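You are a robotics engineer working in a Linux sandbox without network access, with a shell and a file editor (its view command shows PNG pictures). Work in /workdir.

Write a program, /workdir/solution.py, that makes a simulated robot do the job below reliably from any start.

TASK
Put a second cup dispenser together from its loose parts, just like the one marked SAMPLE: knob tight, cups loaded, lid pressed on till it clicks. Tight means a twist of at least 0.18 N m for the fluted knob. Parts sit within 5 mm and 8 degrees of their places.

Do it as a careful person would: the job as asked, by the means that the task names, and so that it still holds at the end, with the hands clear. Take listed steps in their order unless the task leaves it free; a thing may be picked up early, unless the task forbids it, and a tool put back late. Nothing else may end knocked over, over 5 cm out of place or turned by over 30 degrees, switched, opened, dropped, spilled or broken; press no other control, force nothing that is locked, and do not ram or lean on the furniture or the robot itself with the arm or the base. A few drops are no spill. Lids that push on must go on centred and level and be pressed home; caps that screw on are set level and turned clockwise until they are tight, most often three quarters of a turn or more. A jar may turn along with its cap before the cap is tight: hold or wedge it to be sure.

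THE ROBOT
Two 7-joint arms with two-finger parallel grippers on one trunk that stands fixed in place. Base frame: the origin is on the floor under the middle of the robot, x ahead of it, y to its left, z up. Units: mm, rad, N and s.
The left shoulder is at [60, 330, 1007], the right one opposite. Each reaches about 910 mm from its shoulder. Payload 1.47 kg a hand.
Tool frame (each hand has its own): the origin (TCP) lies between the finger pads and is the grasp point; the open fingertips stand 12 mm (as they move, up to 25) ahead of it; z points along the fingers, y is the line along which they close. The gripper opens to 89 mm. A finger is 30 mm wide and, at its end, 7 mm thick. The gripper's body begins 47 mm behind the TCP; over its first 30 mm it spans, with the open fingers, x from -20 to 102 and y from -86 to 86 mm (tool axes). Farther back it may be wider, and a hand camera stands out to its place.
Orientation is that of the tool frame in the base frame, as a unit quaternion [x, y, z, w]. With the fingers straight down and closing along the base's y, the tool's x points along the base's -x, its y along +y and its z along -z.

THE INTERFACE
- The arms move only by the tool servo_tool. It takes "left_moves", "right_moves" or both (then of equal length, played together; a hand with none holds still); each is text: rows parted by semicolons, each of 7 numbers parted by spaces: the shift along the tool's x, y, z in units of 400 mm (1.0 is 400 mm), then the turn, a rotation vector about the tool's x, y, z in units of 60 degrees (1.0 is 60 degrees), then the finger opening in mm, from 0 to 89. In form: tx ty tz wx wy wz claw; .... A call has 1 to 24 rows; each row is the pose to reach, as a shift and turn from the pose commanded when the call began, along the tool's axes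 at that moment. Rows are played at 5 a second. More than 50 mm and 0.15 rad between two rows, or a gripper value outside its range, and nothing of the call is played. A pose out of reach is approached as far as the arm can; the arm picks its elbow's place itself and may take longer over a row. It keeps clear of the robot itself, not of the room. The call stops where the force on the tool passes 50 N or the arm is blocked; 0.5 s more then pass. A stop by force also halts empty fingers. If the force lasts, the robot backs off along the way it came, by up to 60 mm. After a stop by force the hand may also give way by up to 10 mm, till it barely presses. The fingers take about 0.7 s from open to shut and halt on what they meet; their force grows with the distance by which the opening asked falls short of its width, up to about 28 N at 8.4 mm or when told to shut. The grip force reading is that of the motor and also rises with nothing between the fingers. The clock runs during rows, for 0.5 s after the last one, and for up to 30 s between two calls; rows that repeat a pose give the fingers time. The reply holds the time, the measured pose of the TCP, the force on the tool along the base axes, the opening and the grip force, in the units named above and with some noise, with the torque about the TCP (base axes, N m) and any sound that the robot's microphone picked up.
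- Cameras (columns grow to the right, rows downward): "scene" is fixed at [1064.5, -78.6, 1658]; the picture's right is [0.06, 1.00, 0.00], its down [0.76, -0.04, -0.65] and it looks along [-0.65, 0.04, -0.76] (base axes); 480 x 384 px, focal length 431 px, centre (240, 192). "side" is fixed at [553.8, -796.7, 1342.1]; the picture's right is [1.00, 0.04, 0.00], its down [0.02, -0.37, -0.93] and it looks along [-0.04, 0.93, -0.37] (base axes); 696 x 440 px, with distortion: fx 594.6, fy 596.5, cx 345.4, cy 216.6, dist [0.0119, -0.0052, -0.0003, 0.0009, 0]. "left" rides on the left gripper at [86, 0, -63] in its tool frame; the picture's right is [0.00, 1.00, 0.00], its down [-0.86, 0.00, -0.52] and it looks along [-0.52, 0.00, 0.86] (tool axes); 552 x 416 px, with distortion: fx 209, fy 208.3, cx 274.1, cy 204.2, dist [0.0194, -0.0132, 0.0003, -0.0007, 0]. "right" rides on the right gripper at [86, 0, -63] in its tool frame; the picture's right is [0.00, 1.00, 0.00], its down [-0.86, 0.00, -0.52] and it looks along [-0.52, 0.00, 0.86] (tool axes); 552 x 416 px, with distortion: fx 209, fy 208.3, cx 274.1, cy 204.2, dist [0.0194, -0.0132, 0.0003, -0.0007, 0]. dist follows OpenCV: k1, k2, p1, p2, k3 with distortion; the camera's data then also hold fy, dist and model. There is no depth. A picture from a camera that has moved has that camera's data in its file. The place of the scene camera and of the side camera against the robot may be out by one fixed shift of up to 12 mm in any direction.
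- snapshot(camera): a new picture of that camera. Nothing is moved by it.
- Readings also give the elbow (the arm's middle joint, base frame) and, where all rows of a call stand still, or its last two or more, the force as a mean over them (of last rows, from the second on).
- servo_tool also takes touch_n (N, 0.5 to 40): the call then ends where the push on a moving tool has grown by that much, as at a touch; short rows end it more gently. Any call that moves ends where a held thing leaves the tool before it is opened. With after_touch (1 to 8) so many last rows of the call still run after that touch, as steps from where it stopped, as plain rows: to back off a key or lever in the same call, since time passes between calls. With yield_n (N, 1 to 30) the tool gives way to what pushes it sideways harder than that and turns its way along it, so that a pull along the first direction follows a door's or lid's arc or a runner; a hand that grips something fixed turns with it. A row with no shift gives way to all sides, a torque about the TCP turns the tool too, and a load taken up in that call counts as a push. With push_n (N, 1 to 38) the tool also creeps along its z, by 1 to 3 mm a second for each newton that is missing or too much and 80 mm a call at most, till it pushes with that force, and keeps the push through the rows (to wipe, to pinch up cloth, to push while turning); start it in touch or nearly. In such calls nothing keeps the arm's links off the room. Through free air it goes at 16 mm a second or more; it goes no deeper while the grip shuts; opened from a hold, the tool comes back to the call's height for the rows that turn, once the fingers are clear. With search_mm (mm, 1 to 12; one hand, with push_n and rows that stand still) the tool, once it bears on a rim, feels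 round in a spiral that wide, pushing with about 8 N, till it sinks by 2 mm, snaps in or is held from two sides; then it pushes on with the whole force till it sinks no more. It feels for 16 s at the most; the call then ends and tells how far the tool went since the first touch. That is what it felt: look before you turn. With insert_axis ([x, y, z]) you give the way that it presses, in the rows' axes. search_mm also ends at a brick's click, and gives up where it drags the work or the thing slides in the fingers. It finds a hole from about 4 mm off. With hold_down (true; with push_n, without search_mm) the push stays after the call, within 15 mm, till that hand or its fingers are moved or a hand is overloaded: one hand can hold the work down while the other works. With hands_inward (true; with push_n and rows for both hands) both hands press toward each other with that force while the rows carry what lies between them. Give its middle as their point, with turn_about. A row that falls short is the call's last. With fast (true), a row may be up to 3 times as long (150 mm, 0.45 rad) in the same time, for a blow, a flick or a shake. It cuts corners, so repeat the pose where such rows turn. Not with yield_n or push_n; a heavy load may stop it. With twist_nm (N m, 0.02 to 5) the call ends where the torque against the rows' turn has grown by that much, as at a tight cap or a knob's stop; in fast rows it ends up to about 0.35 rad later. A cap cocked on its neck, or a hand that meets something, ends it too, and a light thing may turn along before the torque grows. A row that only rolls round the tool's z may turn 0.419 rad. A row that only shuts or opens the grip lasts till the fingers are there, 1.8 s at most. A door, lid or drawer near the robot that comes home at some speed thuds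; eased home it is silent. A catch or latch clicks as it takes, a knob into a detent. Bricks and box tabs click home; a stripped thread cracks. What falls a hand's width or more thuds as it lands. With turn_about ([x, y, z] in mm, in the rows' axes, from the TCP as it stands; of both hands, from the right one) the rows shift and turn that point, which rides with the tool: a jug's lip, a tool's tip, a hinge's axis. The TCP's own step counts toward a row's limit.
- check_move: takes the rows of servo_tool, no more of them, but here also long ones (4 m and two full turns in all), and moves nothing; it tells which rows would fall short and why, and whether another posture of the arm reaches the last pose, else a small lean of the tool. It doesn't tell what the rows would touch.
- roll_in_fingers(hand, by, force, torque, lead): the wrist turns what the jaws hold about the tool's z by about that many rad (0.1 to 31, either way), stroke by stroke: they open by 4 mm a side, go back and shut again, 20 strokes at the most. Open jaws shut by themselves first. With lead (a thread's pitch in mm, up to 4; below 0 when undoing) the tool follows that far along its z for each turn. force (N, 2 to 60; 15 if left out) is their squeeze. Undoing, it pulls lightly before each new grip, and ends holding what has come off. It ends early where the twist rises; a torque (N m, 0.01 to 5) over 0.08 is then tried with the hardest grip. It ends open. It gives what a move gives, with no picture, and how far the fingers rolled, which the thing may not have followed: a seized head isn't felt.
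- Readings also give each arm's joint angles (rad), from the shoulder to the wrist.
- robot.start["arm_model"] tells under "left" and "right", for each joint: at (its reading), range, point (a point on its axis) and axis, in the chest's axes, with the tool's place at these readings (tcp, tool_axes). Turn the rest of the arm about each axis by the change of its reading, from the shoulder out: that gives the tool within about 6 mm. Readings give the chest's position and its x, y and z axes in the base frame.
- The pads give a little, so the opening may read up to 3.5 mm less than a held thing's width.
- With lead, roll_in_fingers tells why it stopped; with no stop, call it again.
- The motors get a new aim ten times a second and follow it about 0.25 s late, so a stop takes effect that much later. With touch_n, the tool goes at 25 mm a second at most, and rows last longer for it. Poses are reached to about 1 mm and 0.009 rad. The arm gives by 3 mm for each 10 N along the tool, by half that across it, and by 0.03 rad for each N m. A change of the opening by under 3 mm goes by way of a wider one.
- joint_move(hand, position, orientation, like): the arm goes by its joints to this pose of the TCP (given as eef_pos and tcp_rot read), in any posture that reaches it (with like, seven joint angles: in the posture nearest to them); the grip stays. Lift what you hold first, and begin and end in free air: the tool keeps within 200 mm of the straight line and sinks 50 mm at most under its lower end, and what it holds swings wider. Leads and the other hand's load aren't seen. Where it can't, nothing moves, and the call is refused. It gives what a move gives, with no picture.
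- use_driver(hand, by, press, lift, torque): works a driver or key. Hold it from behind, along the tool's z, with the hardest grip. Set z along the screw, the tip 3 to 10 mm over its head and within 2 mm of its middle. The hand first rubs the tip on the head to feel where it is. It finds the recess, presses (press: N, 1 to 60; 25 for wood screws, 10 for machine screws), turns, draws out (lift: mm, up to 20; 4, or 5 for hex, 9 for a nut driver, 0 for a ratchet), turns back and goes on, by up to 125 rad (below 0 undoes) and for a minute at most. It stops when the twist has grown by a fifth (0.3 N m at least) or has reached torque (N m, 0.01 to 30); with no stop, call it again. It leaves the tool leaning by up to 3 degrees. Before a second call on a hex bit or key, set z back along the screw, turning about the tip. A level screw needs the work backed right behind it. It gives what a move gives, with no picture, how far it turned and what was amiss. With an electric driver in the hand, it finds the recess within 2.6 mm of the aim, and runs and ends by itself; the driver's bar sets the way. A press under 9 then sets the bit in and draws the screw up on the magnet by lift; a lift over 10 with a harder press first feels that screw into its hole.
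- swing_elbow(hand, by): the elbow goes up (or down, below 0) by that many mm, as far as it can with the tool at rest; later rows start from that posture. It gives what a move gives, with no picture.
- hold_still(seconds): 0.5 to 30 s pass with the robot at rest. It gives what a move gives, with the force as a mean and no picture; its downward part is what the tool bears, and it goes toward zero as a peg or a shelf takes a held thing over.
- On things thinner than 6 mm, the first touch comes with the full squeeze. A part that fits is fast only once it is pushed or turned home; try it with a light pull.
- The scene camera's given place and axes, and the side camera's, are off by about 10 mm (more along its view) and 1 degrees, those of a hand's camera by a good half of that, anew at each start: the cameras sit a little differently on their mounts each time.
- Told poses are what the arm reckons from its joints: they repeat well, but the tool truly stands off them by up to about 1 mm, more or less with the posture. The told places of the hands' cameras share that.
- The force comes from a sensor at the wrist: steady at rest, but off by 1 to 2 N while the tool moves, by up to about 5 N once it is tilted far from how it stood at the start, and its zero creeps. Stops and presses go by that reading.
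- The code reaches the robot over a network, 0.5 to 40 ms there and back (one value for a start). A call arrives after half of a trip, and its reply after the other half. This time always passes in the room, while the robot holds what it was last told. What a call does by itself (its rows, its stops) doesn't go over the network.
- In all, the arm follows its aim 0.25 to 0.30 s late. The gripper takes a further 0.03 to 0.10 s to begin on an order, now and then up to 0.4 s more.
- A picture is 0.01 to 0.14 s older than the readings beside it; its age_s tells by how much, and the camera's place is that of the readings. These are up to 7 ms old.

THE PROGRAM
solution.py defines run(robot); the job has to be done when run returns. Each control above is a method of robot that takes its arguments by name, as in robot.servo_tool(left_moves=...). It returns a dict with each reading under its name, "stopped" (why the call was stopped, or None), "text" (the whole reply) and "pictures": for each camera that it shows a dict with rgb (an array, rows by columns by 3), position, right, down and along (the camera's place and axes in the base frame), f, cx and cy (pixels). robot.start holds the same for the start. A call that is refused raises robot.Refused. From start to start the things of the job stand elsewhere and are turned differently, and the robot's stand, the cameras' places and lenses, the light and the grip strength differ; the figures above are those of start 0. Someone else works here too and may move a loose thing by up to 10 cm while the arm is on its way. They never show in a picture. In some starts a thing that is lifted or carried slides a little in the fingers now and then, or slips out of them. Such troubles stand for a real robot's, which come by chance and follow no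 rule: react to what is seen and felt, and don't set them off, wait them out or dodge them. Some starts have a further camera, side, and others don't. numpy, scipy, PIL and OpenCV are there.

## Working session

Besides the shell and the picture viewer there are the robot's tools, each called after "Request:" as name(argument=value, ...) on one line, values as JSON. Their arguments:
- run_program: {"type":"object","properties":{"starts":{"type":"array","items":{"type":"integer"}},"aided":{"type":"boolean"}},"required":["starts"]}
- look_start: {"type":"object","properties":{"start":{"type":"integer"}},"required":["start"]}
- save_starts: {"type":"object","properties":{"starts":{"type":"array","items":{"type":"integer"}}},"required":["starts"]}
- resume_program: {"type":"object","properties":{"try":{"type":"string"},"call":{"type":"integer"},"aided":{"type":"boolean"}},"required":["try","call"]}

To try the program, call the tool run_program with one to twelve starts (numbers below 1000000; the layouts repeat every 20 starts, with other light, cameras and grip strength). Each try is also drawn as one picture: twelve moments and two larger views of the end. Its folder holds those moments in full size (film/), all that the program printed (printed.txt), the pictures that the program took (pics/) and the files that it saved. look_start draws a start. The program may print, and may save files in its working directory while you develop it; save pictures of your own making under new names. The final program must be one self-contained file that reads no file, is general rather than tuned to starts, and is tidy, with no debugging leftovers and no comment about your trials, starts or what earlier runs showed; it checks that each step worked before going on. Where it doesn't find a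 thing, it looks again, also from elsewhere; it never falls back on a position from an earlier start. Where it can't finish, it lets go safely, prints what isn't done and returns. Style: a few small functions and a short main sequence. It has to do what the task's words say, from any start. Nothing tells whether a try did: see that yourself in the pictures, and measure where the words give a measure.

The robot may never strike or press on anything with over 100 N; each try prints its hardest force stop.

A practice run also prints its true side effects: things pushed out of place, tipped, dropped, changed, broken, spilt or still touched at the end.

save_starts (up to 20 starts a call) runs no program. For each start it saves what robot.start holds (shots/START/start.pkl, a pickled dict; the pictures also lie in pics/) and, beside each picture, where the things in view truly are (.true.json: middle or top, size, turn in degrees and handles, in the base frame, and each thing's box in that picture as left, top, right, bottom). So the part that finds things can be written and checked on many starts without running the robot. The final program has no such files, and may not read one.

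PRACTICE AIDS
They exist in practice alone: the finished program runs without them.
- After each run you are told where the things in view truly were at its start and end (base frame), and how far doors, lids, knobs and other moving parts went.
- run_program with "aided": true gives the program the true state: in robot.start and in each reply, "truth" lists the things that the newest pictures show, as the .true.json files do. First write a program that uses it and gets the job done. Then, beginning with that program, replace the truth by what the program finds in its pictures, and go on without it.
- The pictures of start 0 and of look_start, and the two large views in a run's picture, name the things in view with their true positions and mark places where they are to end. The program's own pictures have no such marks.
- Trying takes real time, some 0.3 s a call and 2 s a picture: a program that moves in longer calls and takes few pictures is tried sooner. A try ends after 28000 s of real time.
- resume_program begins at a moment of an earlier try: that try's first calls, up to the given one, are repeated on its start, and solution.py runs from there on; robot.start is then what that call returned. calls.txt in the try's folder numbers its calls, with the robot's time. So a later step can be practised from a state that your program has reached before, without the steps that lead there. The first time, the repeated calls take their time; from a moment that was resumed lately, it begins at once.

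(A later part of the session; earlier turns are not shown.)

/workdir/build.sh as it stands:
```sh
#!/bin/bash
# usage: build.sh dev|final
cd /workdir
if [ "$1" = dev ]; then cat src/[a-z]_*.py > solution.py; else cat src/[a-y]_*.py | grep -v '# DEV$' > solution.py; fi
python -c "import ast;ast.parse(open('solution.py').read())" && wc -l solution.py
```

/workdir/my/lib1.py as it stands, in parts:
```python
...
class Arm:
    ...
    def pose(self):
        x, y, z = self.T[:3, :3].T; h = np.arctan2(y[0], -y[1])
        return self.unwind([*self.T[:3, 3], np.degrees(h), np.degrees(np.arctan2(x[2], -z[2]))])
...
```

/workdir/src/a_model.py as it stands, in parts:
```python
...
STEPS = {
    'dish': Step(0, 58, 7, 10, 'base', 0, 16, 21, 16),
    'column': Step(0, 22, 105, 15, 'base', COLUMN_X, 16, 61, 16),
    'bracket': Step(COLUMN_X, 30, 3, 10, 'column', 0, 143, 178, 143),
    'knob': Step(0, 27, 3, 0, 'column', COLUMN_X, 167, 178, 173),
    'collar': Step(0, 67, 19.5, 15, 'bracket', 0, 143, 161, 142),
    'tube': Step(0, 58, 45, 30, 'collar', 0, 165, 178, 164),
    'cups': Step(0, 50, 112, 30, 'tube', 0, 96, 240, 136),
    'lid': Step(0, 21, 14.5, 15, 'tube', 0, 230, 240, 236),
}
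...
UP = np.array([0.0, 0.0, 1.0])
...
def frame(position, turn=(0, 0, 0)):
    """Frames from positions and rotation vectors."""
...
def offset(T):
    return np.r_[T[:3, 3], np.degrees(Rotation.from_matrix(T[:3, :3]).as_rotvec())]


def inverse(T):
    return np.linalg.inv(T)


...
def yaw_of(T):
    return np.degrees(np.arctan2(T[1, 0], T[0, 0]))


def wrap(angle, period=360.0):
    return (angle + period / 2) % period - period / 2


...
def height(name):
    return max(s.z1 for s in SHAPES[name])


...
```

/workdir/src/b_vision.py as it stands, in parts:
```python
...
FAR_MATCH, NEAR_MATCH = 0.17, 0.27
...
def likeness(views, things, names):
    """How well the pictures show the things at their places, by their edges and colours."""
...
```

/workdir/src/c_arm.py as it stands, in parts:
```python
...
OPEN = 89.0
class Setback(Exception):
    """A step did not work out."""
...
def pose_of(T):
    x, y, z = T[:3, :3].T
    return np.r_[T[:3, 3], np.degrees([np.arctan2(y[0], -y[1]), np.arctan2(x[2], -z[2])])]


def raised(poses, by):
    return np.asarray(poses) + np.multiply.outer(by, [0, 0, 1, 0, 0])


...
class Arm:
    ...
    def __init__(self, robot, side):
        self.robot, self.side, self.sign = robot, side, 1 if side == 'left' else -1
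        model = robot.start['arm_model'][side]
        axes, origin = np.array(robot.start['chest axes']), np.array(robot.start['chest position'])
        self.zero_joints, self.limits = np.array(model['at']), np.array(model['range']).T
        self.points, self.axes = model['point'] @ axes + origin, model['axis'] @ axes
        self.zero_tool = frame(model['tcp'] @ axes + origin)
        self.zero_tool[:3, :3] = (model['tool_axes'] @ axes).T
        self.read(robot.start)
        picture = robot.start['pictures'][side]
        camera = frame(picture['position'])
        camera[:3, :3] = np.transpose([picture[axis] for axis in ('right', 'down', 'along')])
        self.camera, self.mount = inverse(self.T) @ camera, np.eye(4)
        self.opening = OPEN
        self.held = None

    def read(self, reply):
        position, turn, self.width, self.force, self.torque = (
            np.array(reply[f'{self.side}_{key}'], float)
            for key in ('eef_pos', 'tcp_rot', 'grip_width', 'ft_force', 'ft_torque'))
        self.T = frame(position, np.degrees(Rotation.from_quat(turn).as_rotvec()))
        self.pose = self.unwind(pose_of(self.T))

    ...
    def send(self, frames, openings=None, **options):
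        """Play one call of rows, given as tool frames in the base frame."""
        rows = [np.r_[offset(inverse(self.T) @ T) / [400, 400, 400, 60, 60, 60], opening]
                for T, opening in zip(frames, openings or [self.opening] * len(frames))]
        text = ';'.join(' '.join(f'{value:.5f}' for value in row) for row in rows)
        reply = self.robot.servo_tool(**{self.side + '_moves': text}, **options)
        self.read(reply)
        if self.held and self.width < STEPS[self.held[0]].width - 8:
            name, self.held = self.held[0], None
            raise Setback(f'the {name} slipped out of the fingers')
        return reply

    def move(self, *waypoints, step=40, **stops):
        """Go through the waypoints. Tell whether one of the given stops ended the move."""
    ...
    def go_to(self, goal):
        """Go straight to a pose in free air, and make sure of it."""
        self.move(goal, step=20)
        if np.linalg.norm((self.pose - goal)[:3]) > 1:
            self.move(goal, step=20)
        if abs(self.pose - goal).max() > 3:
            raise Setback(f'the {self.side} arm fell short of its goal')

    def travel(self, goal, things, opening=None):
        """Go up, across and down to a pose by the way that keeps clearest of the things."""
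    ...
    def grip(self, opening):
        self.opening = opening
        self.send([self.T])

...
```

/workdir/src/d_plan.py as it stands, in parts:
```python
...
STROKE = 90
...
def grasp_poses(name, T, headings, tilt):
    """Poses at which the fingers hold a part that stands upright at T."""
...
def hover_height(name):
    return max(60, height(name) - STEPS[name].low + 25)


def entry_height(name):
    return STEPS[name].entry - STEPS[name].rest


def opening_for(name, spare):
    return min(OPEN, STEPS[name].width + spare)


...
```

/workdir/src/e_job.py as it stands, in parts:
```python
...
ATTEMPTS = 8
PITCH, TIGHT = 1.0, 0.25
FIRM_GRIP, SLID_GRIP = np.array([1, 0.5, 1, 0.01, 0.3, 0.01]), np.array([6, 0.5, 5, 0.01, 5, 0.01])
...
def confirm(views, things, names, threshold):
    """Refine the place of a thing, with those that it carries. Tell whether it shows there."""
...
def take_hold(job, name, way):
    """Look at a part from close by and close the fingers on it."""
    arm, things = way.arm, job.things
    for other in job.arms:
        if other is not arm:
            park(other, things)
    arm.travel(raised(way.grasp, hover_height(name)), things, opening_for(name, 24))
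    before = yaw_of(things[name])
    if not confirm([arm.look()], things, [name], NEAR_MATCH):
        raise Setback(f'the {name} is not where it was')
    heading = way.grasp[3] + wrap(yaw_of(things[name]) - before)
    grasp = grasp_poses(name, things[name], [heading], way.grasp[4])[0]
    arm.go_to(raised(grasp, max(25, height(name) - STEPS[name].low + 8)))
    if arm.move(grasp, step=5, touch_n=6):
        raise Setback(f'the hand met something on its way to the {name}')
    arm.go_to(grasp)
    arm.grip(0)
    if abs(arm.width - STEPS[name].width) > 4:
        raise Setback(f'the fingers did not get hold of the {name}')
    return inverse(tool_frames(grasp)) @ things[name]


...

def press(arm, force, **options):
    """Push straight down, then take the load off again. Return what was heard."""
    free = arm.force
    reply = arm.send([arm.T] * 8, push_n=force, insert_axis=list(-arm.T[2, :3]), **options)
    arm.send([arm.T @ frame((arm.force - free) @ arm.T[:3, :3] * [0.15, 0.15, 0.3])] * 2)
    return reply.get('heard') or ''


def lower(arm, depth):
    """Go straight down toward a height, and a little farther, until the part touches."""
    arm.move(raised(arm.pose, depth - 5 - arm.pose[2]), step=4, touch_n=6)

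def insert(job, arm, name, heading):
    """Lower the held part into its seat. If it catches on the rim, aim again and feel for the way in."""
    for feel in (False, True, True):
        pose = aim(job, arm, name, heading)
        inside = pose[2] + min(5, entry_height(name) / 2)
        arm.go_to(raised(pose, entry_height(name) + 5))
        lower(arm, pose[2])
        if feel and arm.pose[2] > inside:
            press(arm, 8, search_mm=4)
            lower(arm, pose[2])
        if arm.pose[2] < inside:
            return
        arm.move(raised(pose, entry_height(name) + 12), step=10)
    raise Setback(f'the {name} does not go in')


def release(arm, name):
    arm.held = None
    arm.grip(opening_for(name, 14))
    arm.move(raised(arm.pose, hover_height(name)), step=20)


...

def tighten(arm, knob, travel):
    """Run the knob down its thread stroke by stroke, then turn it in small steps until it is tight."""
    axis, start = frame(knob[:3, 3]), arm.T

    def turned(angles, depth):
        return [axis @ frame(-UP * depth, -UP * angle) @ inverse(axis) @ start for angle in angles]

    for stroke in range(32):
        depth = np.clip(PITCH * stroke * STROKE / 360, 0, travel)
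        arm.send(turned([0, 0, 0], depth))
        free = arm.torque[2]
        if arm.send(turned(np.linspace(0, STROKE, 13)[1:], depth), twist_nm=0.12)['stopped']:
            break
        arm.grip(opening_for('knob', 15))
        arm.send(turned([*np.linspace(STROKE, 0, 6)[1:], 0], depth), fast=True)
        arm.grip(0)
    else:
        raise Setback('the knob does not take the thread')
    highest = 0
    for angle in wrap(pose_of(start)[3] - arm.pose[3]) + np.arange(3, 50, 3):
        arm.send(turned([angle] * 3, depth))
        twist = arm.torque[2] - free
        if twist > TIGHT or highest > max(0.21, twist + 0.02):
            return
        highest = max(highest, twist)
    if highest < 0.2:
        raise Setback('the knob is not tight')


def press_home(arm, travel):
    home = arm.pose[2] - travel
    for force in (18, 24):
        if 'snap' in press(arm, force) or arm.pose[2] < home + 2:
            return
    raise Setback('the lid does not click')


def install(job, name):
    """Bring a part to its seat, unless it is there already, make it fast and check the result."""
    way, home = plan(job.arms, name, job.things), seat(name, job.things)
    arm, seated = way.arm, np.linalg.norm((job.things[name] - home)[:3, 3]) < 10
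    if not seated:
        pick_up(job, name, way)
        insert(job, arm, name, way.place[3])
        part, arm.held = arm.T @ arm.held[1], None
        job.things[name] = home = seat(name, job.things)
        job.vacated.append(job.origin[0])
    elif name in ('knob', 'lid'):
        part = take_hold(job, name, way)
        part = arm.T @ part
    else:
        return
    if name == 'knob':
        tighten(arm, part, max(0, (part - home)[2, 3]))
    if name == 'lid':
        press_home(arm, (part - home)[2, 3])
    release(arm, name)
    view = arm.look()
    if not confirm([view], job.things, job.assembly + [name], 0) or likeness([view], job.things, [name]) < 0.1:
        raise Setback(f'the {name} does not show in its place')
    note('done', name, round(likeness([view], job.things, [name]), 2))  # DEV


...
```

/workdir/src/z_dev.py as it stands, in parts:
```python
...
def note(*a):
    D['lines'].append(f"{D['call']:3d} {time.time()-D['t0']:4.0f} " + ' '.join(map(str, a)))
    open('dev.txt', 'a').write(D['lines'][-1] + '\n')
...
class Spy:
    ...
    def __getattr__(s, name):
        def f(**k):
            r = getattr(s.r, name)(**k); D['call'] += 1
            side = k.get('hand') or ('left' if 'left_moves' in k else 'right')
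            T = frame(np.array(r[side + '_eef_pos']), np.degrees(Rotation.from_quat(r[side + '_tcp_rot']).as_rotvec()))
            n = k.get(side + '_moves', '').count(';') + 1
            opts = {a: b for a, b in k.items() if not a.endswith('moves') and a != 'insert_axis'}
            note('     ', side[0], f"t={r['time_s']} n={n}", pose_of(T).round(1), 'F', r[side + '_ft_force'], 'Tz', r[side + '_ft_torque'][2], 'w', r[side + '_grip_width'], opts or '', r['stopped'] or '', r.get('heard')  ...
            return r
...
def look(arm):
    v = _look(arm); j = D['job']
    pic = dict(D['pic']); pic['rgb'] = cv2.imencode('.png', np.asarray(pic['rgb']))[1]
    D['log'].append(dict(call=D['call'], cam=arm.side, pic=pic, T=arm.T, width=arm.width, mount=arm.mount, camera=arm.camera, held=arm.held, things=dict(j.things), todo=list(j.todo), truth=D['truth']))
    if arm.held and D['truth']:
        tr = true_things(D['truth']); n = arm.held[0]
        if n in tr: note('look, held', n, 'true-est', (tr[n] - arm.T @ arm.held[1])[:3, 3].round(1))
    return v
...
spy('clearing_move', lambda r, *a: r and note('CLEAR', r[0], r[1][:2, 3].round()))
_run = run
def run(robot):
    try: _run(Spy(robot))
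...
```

```bash
cd /workdir && python - <<'EOF'
def sub(f,a,b,cnt=1):
    s=open(f).read(); assert s.count(a)>=1,(f,a); open(f,'w').write(s.replace(a,b,cnt))
def between(f,a,b,new):
    s=open(f).read(); i=s.index(a); j=s.index(b,i); open(f,'w').write(s[:i]+new+s[j:])
f='src/e_job.py'
between(f,"    arm.travel(raised(way.grasp, hover_height(name)), things, opening_for(name, 24))","    if arm.move(grasp, step=5","""    grasp = way.grasp
    arm.travel(raised(grasp, hover_height(name)), things, opening_for(name, 24))
    for _ in range(2):
        before = yaw_of(things[name])
        if not confirm([arm.look()], things, [name], NEAR_MATCH):
            raise Setback(f'the {name} is not where it was')
        grasp = grasp_poses(name, things[name], [grasp[3] + wrap(yaw_of(things[name]) - before)], grasp[4])[0]
        arm.go_to(raised(grasp, max(25, height(name) - STEPS[name].low + 8)))
""")
between(f,"def press(arm","def insert","""def press(arm, force, **options):
    arm.send([arm.T] * 8, push_n=force, insert_axis=list(-arm.T[2, :3]), **options)


def lower(arm, level):
    \"\"\"Go straight down to a level, or a little farther, until the part touches.\"\"\"
    arm.move(raised(arm.pose, level - 12 - arm.pose[2]), step=4, touch_n=6)


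""")
sub(f,"        arm.move(raised(pose, entry_height(name) + 12), step=10)","        arm.go_to(raised(arm.pose, pose[2] + entry_height(name) + 15 - arm.pose[2]))")
sub(f,"    arm.grip(opening_for(name, 14))\n    arm.move(raised(arm.pose, hover_height(name)), step=20)","    arm.grip(opening_for(name, 14))\n    arm.go_to(raised(arm.pose, hover_height(name)))")
between(f,"def tighten","def install",'''def tighten(arm, knob, travel):
    """Run the knob down its thread stroke by stroke, then turn it in small steps until it is tight."""
    axis, start, depth = frame(knob[:3, 3]), arm.T, 0

    def turned(angles, down=0):
        return [axis @ frame(-UP * (depth + down), -UP * angle) @ inverse(axis) @ start for angle in angles]

    def angle_now():
        return wrap(pose_of(start)[3] - arm.pose[3])

    def regrip(angle):
        arm.opening = opening_for('knob', 15)
        arm.send([arm.T] + turned(np.linspace(angle_now(), angle, 6)[1:]), fast=True)
        arm.send(turned([angle] * 3), [arm.opening] * 2 + [0])

    for _ in range(32):
        if arm.send(turned(np.linspace(0, STROKE, 13)[1:], down=1.5), twist_nm=0.12)['stopped']:
            break
        depth = min(travel, depth + PITCH * STROKE / 360)
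        regrip(0)
    else:
        raise Setback('the knob does not take the thread')
    regrip(angle_now() % FLUTE)
    free, highest = arm.torque[2], 0
    for angle in angle_now() + np.arange(3, 80, 3):
        arm.send(turned([angle] * 3))
        twist = arm.torque[2] - free
        highest = max(highest, twist)
        if twist > TIGHT or highest > max(0.22, twist + 0.02):
            break
    if highest < 0.2:
        raise Setback('the knob is not tight')


def press_home(arm):
    for force in (18, 24):
        if 'snap' not in arm.heard:
            press(arm, force)
    if 'snap' not in arm.heard:
        raise Setback('the lid does not click')


''')
sub(f,"PITCH, TIGHT = 1.0, 0.25","PITCH, FLUTE, TIGHT = 1.0, 45, 0.25")
sub(f,"        press_home(arm, (part - home)[2, 3])","        press_home(arm)")
sub(f,"""    if not confirm([view], job.things, job.assembly + [name], 0) or likeness([view], job.things, [name]) < 0.1:
        raise Setback(f'the {name} does not show in its place')
    note('done', name, round(likeness([view], job.things, [name]), 2))  # DEV""","""    scene = dict(job.things)
    if not confirm([view], scene, job.assembly + [name], 0) or likeness([view], scene, [name]) < 0.1:
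        raise Setback(f'the {name} does not show in its place')
    note('done', name, round(likeness([view], scene, [name]), 2))  # DEV""")
sub(f,"    arm.grip(0)\n    if abs(arm.width","    arm.grip(0)\n    arm.heard = ''\n    if abs(arm.width")
f='src/c_arm.py'
sub(f,"""        self.opening = OPEN
        self.held = None
""","""        self.opening, self.held, self.heard = OPEN, None, ''
""")
sub(f,"""        rows = [np.r_[offset(inverse(self.T) @ T) / [400, 400, 400, 60, 60, 60], opening]
                for T, opening in zip(frames, openings or [self.opening] * len(frames))]
""","""        openings = openings or [self.opening] * len(frames)
        rows = [np.r_[offset(inverse(self.T) @ T) / [400, 400, 400, 60, 60, 60], opening]
                for T, opening in zip(frames, openings)]
""")
sub(f,"""        self.read(reply)
        if self.held""","""        self.read(reply)
        self.opening, self.heard = openings[-1], self.heard + (reply.get('heard') or '')
        if self.held""")
sub(f,"""        self.opening = opening
        self.send([self.T])""","""        self.send([self.T], [opening])""")
f='src/a_model.py'
sub(f,"'tube', 0, 96, 240, 136)","'tube', 0, 96, 240, 143)")
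sub(f,"'tube', 0, 230, 240, 236)","'tube', 0, 232, 240, 235)")
sub('src/z_dev.py',"_run = run\n","""SKIP = True
if SKIP:
    def tighten(arm, knob, travel): pass
_run = run
""")
sub('src/z_dev.py',"r['stopped'] or ''","(r['stopped'] or '')[:90]")
EOF
./build.sh dev
```

```text
1120 solution.py
```

Request:
run_program(starts=[40,41,42,44], aided=true)

```text
start 40: the program ran to its end; ended at 464 s after 242 calls; force stops 0; side effects: none; picture: runs/013_start40/film.png
truly, at the start (base frame, mm): dispenser base middle [523.0, -60.0, 930.0], turned -60.0 degrees; drip dish middle [356.0, 94.0, 909.0], turned -151.0 degrees; square column middle [612.0, -109.0, 981.0], turned -45.0 degrees; ring bracket middle [701.0, -227.0, 912.0], turned 63.0 degrees; collar middle [429.0, 33.0, 917.0], turned 65.0 degrees; clear tube middle [745.0, 10.0, 937.0], turned -81.0 degrees; cup stack middle [686.0, -69.0, 968.0], turned 13.0 degrees; fluted knob middle [524.0, -218.0, 908.0], turned -151.0 degrees; dispenser lid middle [644.0, 41.0, 915.0], turned -49.0 degrees; sample cup dispenser middle [538.0, 162.0, 1031.0], turned 10.0 degrees; gift bag cord middle [679.0, 450.0, 1276.0]
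truly, at the end (base frame, mm): dispenser base middle [523.0, -60.0, 930.0], turned -60.0 degrees; drip dish middle [503.0, -73.0, 925.0], turned -121.0 degrees; square column middle [564.0, -37.0, 997.0], turned -60.0 degrees; ring bracket middle [524.0, -60.0, 1054.0], turned -60.0 degrees; collar middle [501.0, -73.0, 1058.0], turned 79.0 degrees; clear tube middle [499.0, -74.0, 1100.0], turned -112.0 degrees; cup stack middle [502.0, -73.0, 1064.0], turned 26.0 degrees; fluted knob middle [564.0, -37.0, 1081.0], turned -66.0 degrees; dispenser lid middle [498.0, -74.0, 1145.0], turned -51.0 degrees; gift bag cord middle [679.0, 450.0, 1276.0]
truly, parts that move: blank ticket holder slides from 0 (shut) to 1533 (open) mm: 0 at the start, 0 to 0 on the way, 0 at the end; scanner power key slides from 0 (shut) to 2 (open) mm: -0 at the start, -0 to -0 on the way, -0 at the end; scan key slides from 0 (shut) to 2 (open) mm: -0 at the start, -0 to -0 on the way, -0 at the end; single cup ticket holder slides from 0 (shut) to 1045 (open) mm: 0 at the start, 0 to 0 on the way, 0 at the end
Setback: the bracket is not where it was
Setback: the knob does not show in its place
The dispenser is assembled.
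 29  289 CLEAR lid [355.  94.]
 93  548 grip bracket [0.8 0.  0.2 0. ] 57 [ 0.9 -0.  -0.3  4. ] 114 SLID
102  583 CLEAR cups [ 737. -289.] 
real s 1038 cpu 163 calls 242

start 41: the program ran to its end; ended at 555 s after 274 calls; force stops 0; side effects: none; picture: runs/013_start41/film.png
truly, at the start (base frame, mm): dispenser base middle [499.0, 25.0, 930.0], turned -44.0 degrees; drip dish middle [330.0, 92.0, 909.0], turned -102.0 degrees; square column middle [564.0, -58.0, 981.0], turned -55.0 degrees; ring bracket middle [679.0, -230.0, 912.0], turned -134.0 degrees; collar middle [440.0, 124.0, 917.0], turned -41.0 degrees; clear tube middle [544.0, -145.0, 937.0], turned 47.0 degrees; cup stack middle [716.0, 22.0, 968.0], turned -146.0 degrees; fluted knob middle [432.0, -62.0, 908.0], turned 27.0 degrees; dispenser lid middle [625.0, 76.0, 915.0], turned -41.0 degrees; sample cup dispenser middle [537.0, 233.0, 1031.0], turned 10.0 degrees
truly, at the end (base frame, mm): dispenser base middle [498.0, 26.0, 930.0], turned -44.0 degrees; drip dish middle [481.0, 9.0, 925.0], turned -128.0 degrees; square column middle [532.0, 60.0, 997.0], turned -44.0 degrees; ring bracket middle [499.0, 26.0, 1054.0], turned -44.0 degrees; collar middle [481.0, 8.0, 1058.0], turned -10.0 degrees; clear tube middle [479.0, 6.0, 1100.0], turned 53.0 degrees; cup stack middle [480.0, 7.0, 1064.0], turned -143.0 degrees; fluted knob middle [531.0, 60.0, 1081.0], turned 115.0 degrees; dispenser lid middle [625.0, 76.0, 915.0], turned -41.0 degrees; sample cup dispenser middle [537.0, 233.0, 1031.0], turned 10.0 degrees; gift bag cord middle [679.0, 521.0, 1276.0]
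truly, parts that move: scanner power key slides from 0 (shut) to 2 (open) mm: -0 at the start, -0 to -0 on the way, -0 at the end; scan key slides from 0 (shut) to 2 (open) mm: -0 at the start, -0 to -0 on the way, -0 at the end; blank ticket holder slides from 0 (shut) to 1533 (open) mm: 0 at the start, 0 to 0 on the way, 0 at the end
Setback: the knob does not show in its place
Setback: the lid is not where it was
Setback: the lid is not where it was
Setback: the lid is not where it was
Setback: the lid is not where it was
Setback: the lid is not where it was
Setback: the lid is not where it was
Setback: the lid is not where it was
Not done: lid
 30  294 CLEAR knob [330.  92.]
 77  449 grip bracket [-0.1  0.  -0.1  0. ] 42 [ 1.8 -0.  -0.5  4.4] 109 SLID
160  724 grip tube [ 0.  -0.2  0.2 -0.1] 49 [-7.  -0.1 13.4  8.9] 97 SLID
162  733 grip tube [-0.2  0.   0.2 -0. ] 101 [-3.   0.   7.7 -9.6] 142 SLID 
real s 1157 cpu 185 calls 274

start 42: the program ran to its end; ended at 508 s after 223 calls; force stops 0; side effects: none; picture: runs/013_start42/film.png
truly, at the start (base frame, mm): dispenser base middle [473.0, -13.0, 930.0], turned 52.0 degrees; drip dish middle [303.0, 30.0, 909.0], turned 70.0 degrees; square column middle [535.0, -123.0, 981.0], turned -33.0 degrees; ring bracket middle [627.0, -174.0, 912.0], turned 72.0 degrees; collar middle [394.0, 107.0, 917.0], turned -129.0 degrees; clear tube middle [695.0, -75.0, 937.0], turned 129.0 degrees; cup stack middle [747.0, 1.0, 968.0], turned -30.0 degrees; fluted knob middle [467.0, -141.0, 908.0], turned -47.0 degrees; dispenser lid middle [678.0, 55.0, 915.0], turned -46.0 degrees; sample cup dispenser middle [538.0, 162.0, 1031.0], turned 10.0 degrees; gift bag cord middle [679.0, 450.0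, 1276.0]
truly, at the end (base frame, mm): dispenser base middle [473.0, -13.0, 930.0], turned 52.0 degrees; drip dish middle [491.0, -28.0, 925.0], turned 92.0 degrees; square column middle [435.0, 16.0, 997.0], turned -38.0 degrees; ring bracket middle [472.0, -12.0, 1054.0], turned 52.0 degrees; collar middle [394.0, 107.0, 917.0], turned -129.0 degrees; clear tube middle [695.0, -75.0, 937.0], turned 129.0 degrees; cup stack middle [747.0, 1.0, 968.0], turned -30.0 degrees; fluted knob middle [435.0, 16.0, 1081.0], turned 30.0 degrees; dispenser lid middle [303.0, 30.0, 915.0], turned -15.0 degrees; gift bag cord middle [679.0, 450.0, 1276.0]
truly, parts that move: scanner power key slides from 0 (shut) to 2 (open) mm: -0 at the start, -0 to -0 on the way, -0 at the end; scan key slides from 0 (shut) to 2 (open) mm: -0 at the start, -0 to -0 on the way, -0 at the end; blank ticket holder slides from 0 (shut) to 1533 (open) mm: 0 at the start, 0 to 0 on the way, 0 at the end
Setback: the knob does not show in its place
Setback: the knob is not where it was
Setback: the knob is not where it was
Setback: the knob is not where it was
Setback: the knob is not where it was
Setback: the knob is not where it was
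Setback: the knob is not where it was
Setback: the knob is not where it was
Not done: knob, collar, tube, cups, lid
 28  270 CLEAR lid [302.  30.]
 59  379 grip column [ 0.2 -0.1  0.5 -0.1] 94 [ 0.4 -0.1 -1.7 -0.3] 145 SLID
 97  529 grip knob [-0.1 -0.1 -0.1  0. ] 0 [-2.6 -0.1 -1.4 -0.7] 45 SLID 
real s 1032 cpu 175 calls 223

start 44: the program ran to its end; ended at 488 s after 200 calls; force stops 0; side effects: none; picture: runs/013_start44/film.png
truly, at the start (base frame, mm): dispenser base middle [550.0, -10.0, 930.0], turned -90.0 degrees; drip dish middle [465.0, 227.0, 909.0], turned 109.0 degrees; square column middle [561.0, -136.0, 981.0], turned -122.0 degrees; ring bracket middle [537.0, -246.0, 912.0], turned -69.0 degrees; collar middle [500.0, 126.0, 917.0], turned -119.0 degrees; clear tube middle [653.0, -134.0, 937.0], turned -79.0 degrees; cup stack middle [427.0, -35.0, 968.0], turned 103.0 degrees; fluted knob middle [506.0, -106.0, 908.0], turned -49.0 degrees; dispenser lid middle [714.0, -28.0, 915.0], turned -106.0 degrees; sample cup dispenser middle [694.0, 134.0, 1031.0], turned -35.0 degrees; scanner power key middle [685.0, -230.0, 924.0], slid to -0.0 (shut 0.0, open 2.0)
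truly, at the end (base frame, mm): dispenser base middle [550.0, -10.0, 930.0], turned -90.0 degrees; drip dish middle [526.0, -10.0, 925.0], turned 94.0 degrees; square column middle [598.0, -10.0, 997.0], turned -90.0 degrees; ring bracket middle [552.0, -10.0, 1054.0], turned -90.0 degrees; collar middle [500.0, 126.0, 917.0], turned -119.0 degrees; clear tube middle [653.0, -134.0, 937.0], turned -79.0 degrees; cup stack middle [427.0, -35.0, 968.0], turned 103.0 degrees; fluted knob middle [598.0, -10.0, 1081.0], turned 39.0 degrees; dispenser lid middle [714.0, -28.0, 915.0], turned -106.0 degrees
truly, parts that move: scanner power key slides from 0 (shut) to 2 (open) mm: -0 at the start, -0 to -0 on the way, -0 at the end; scan key slides from 0 (shut) to 2 (open) mm: -0 at the start, -0 to -0 on the way, -0 at the end; blank ticket holder slides from 0 (shut) to 1533 (open) mm: 0 at the start, 0 to 0 on the way, 0 at the end
Setback: the right arm fell short of its goal
Setback: the knob is not where it was
Setback: the knob is not where it was
Setback: the knob is not where it was
Setback: the knob is not where it was
Setback: the knob is not where it was
Setback: the knob is not where it was
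Setback: the knob is not where it was
Not done: knob, collar, tube, cups, lid
 28  299 CLEAR knob [465. 227.] 
real s 990 cpu 182 calls 200
```

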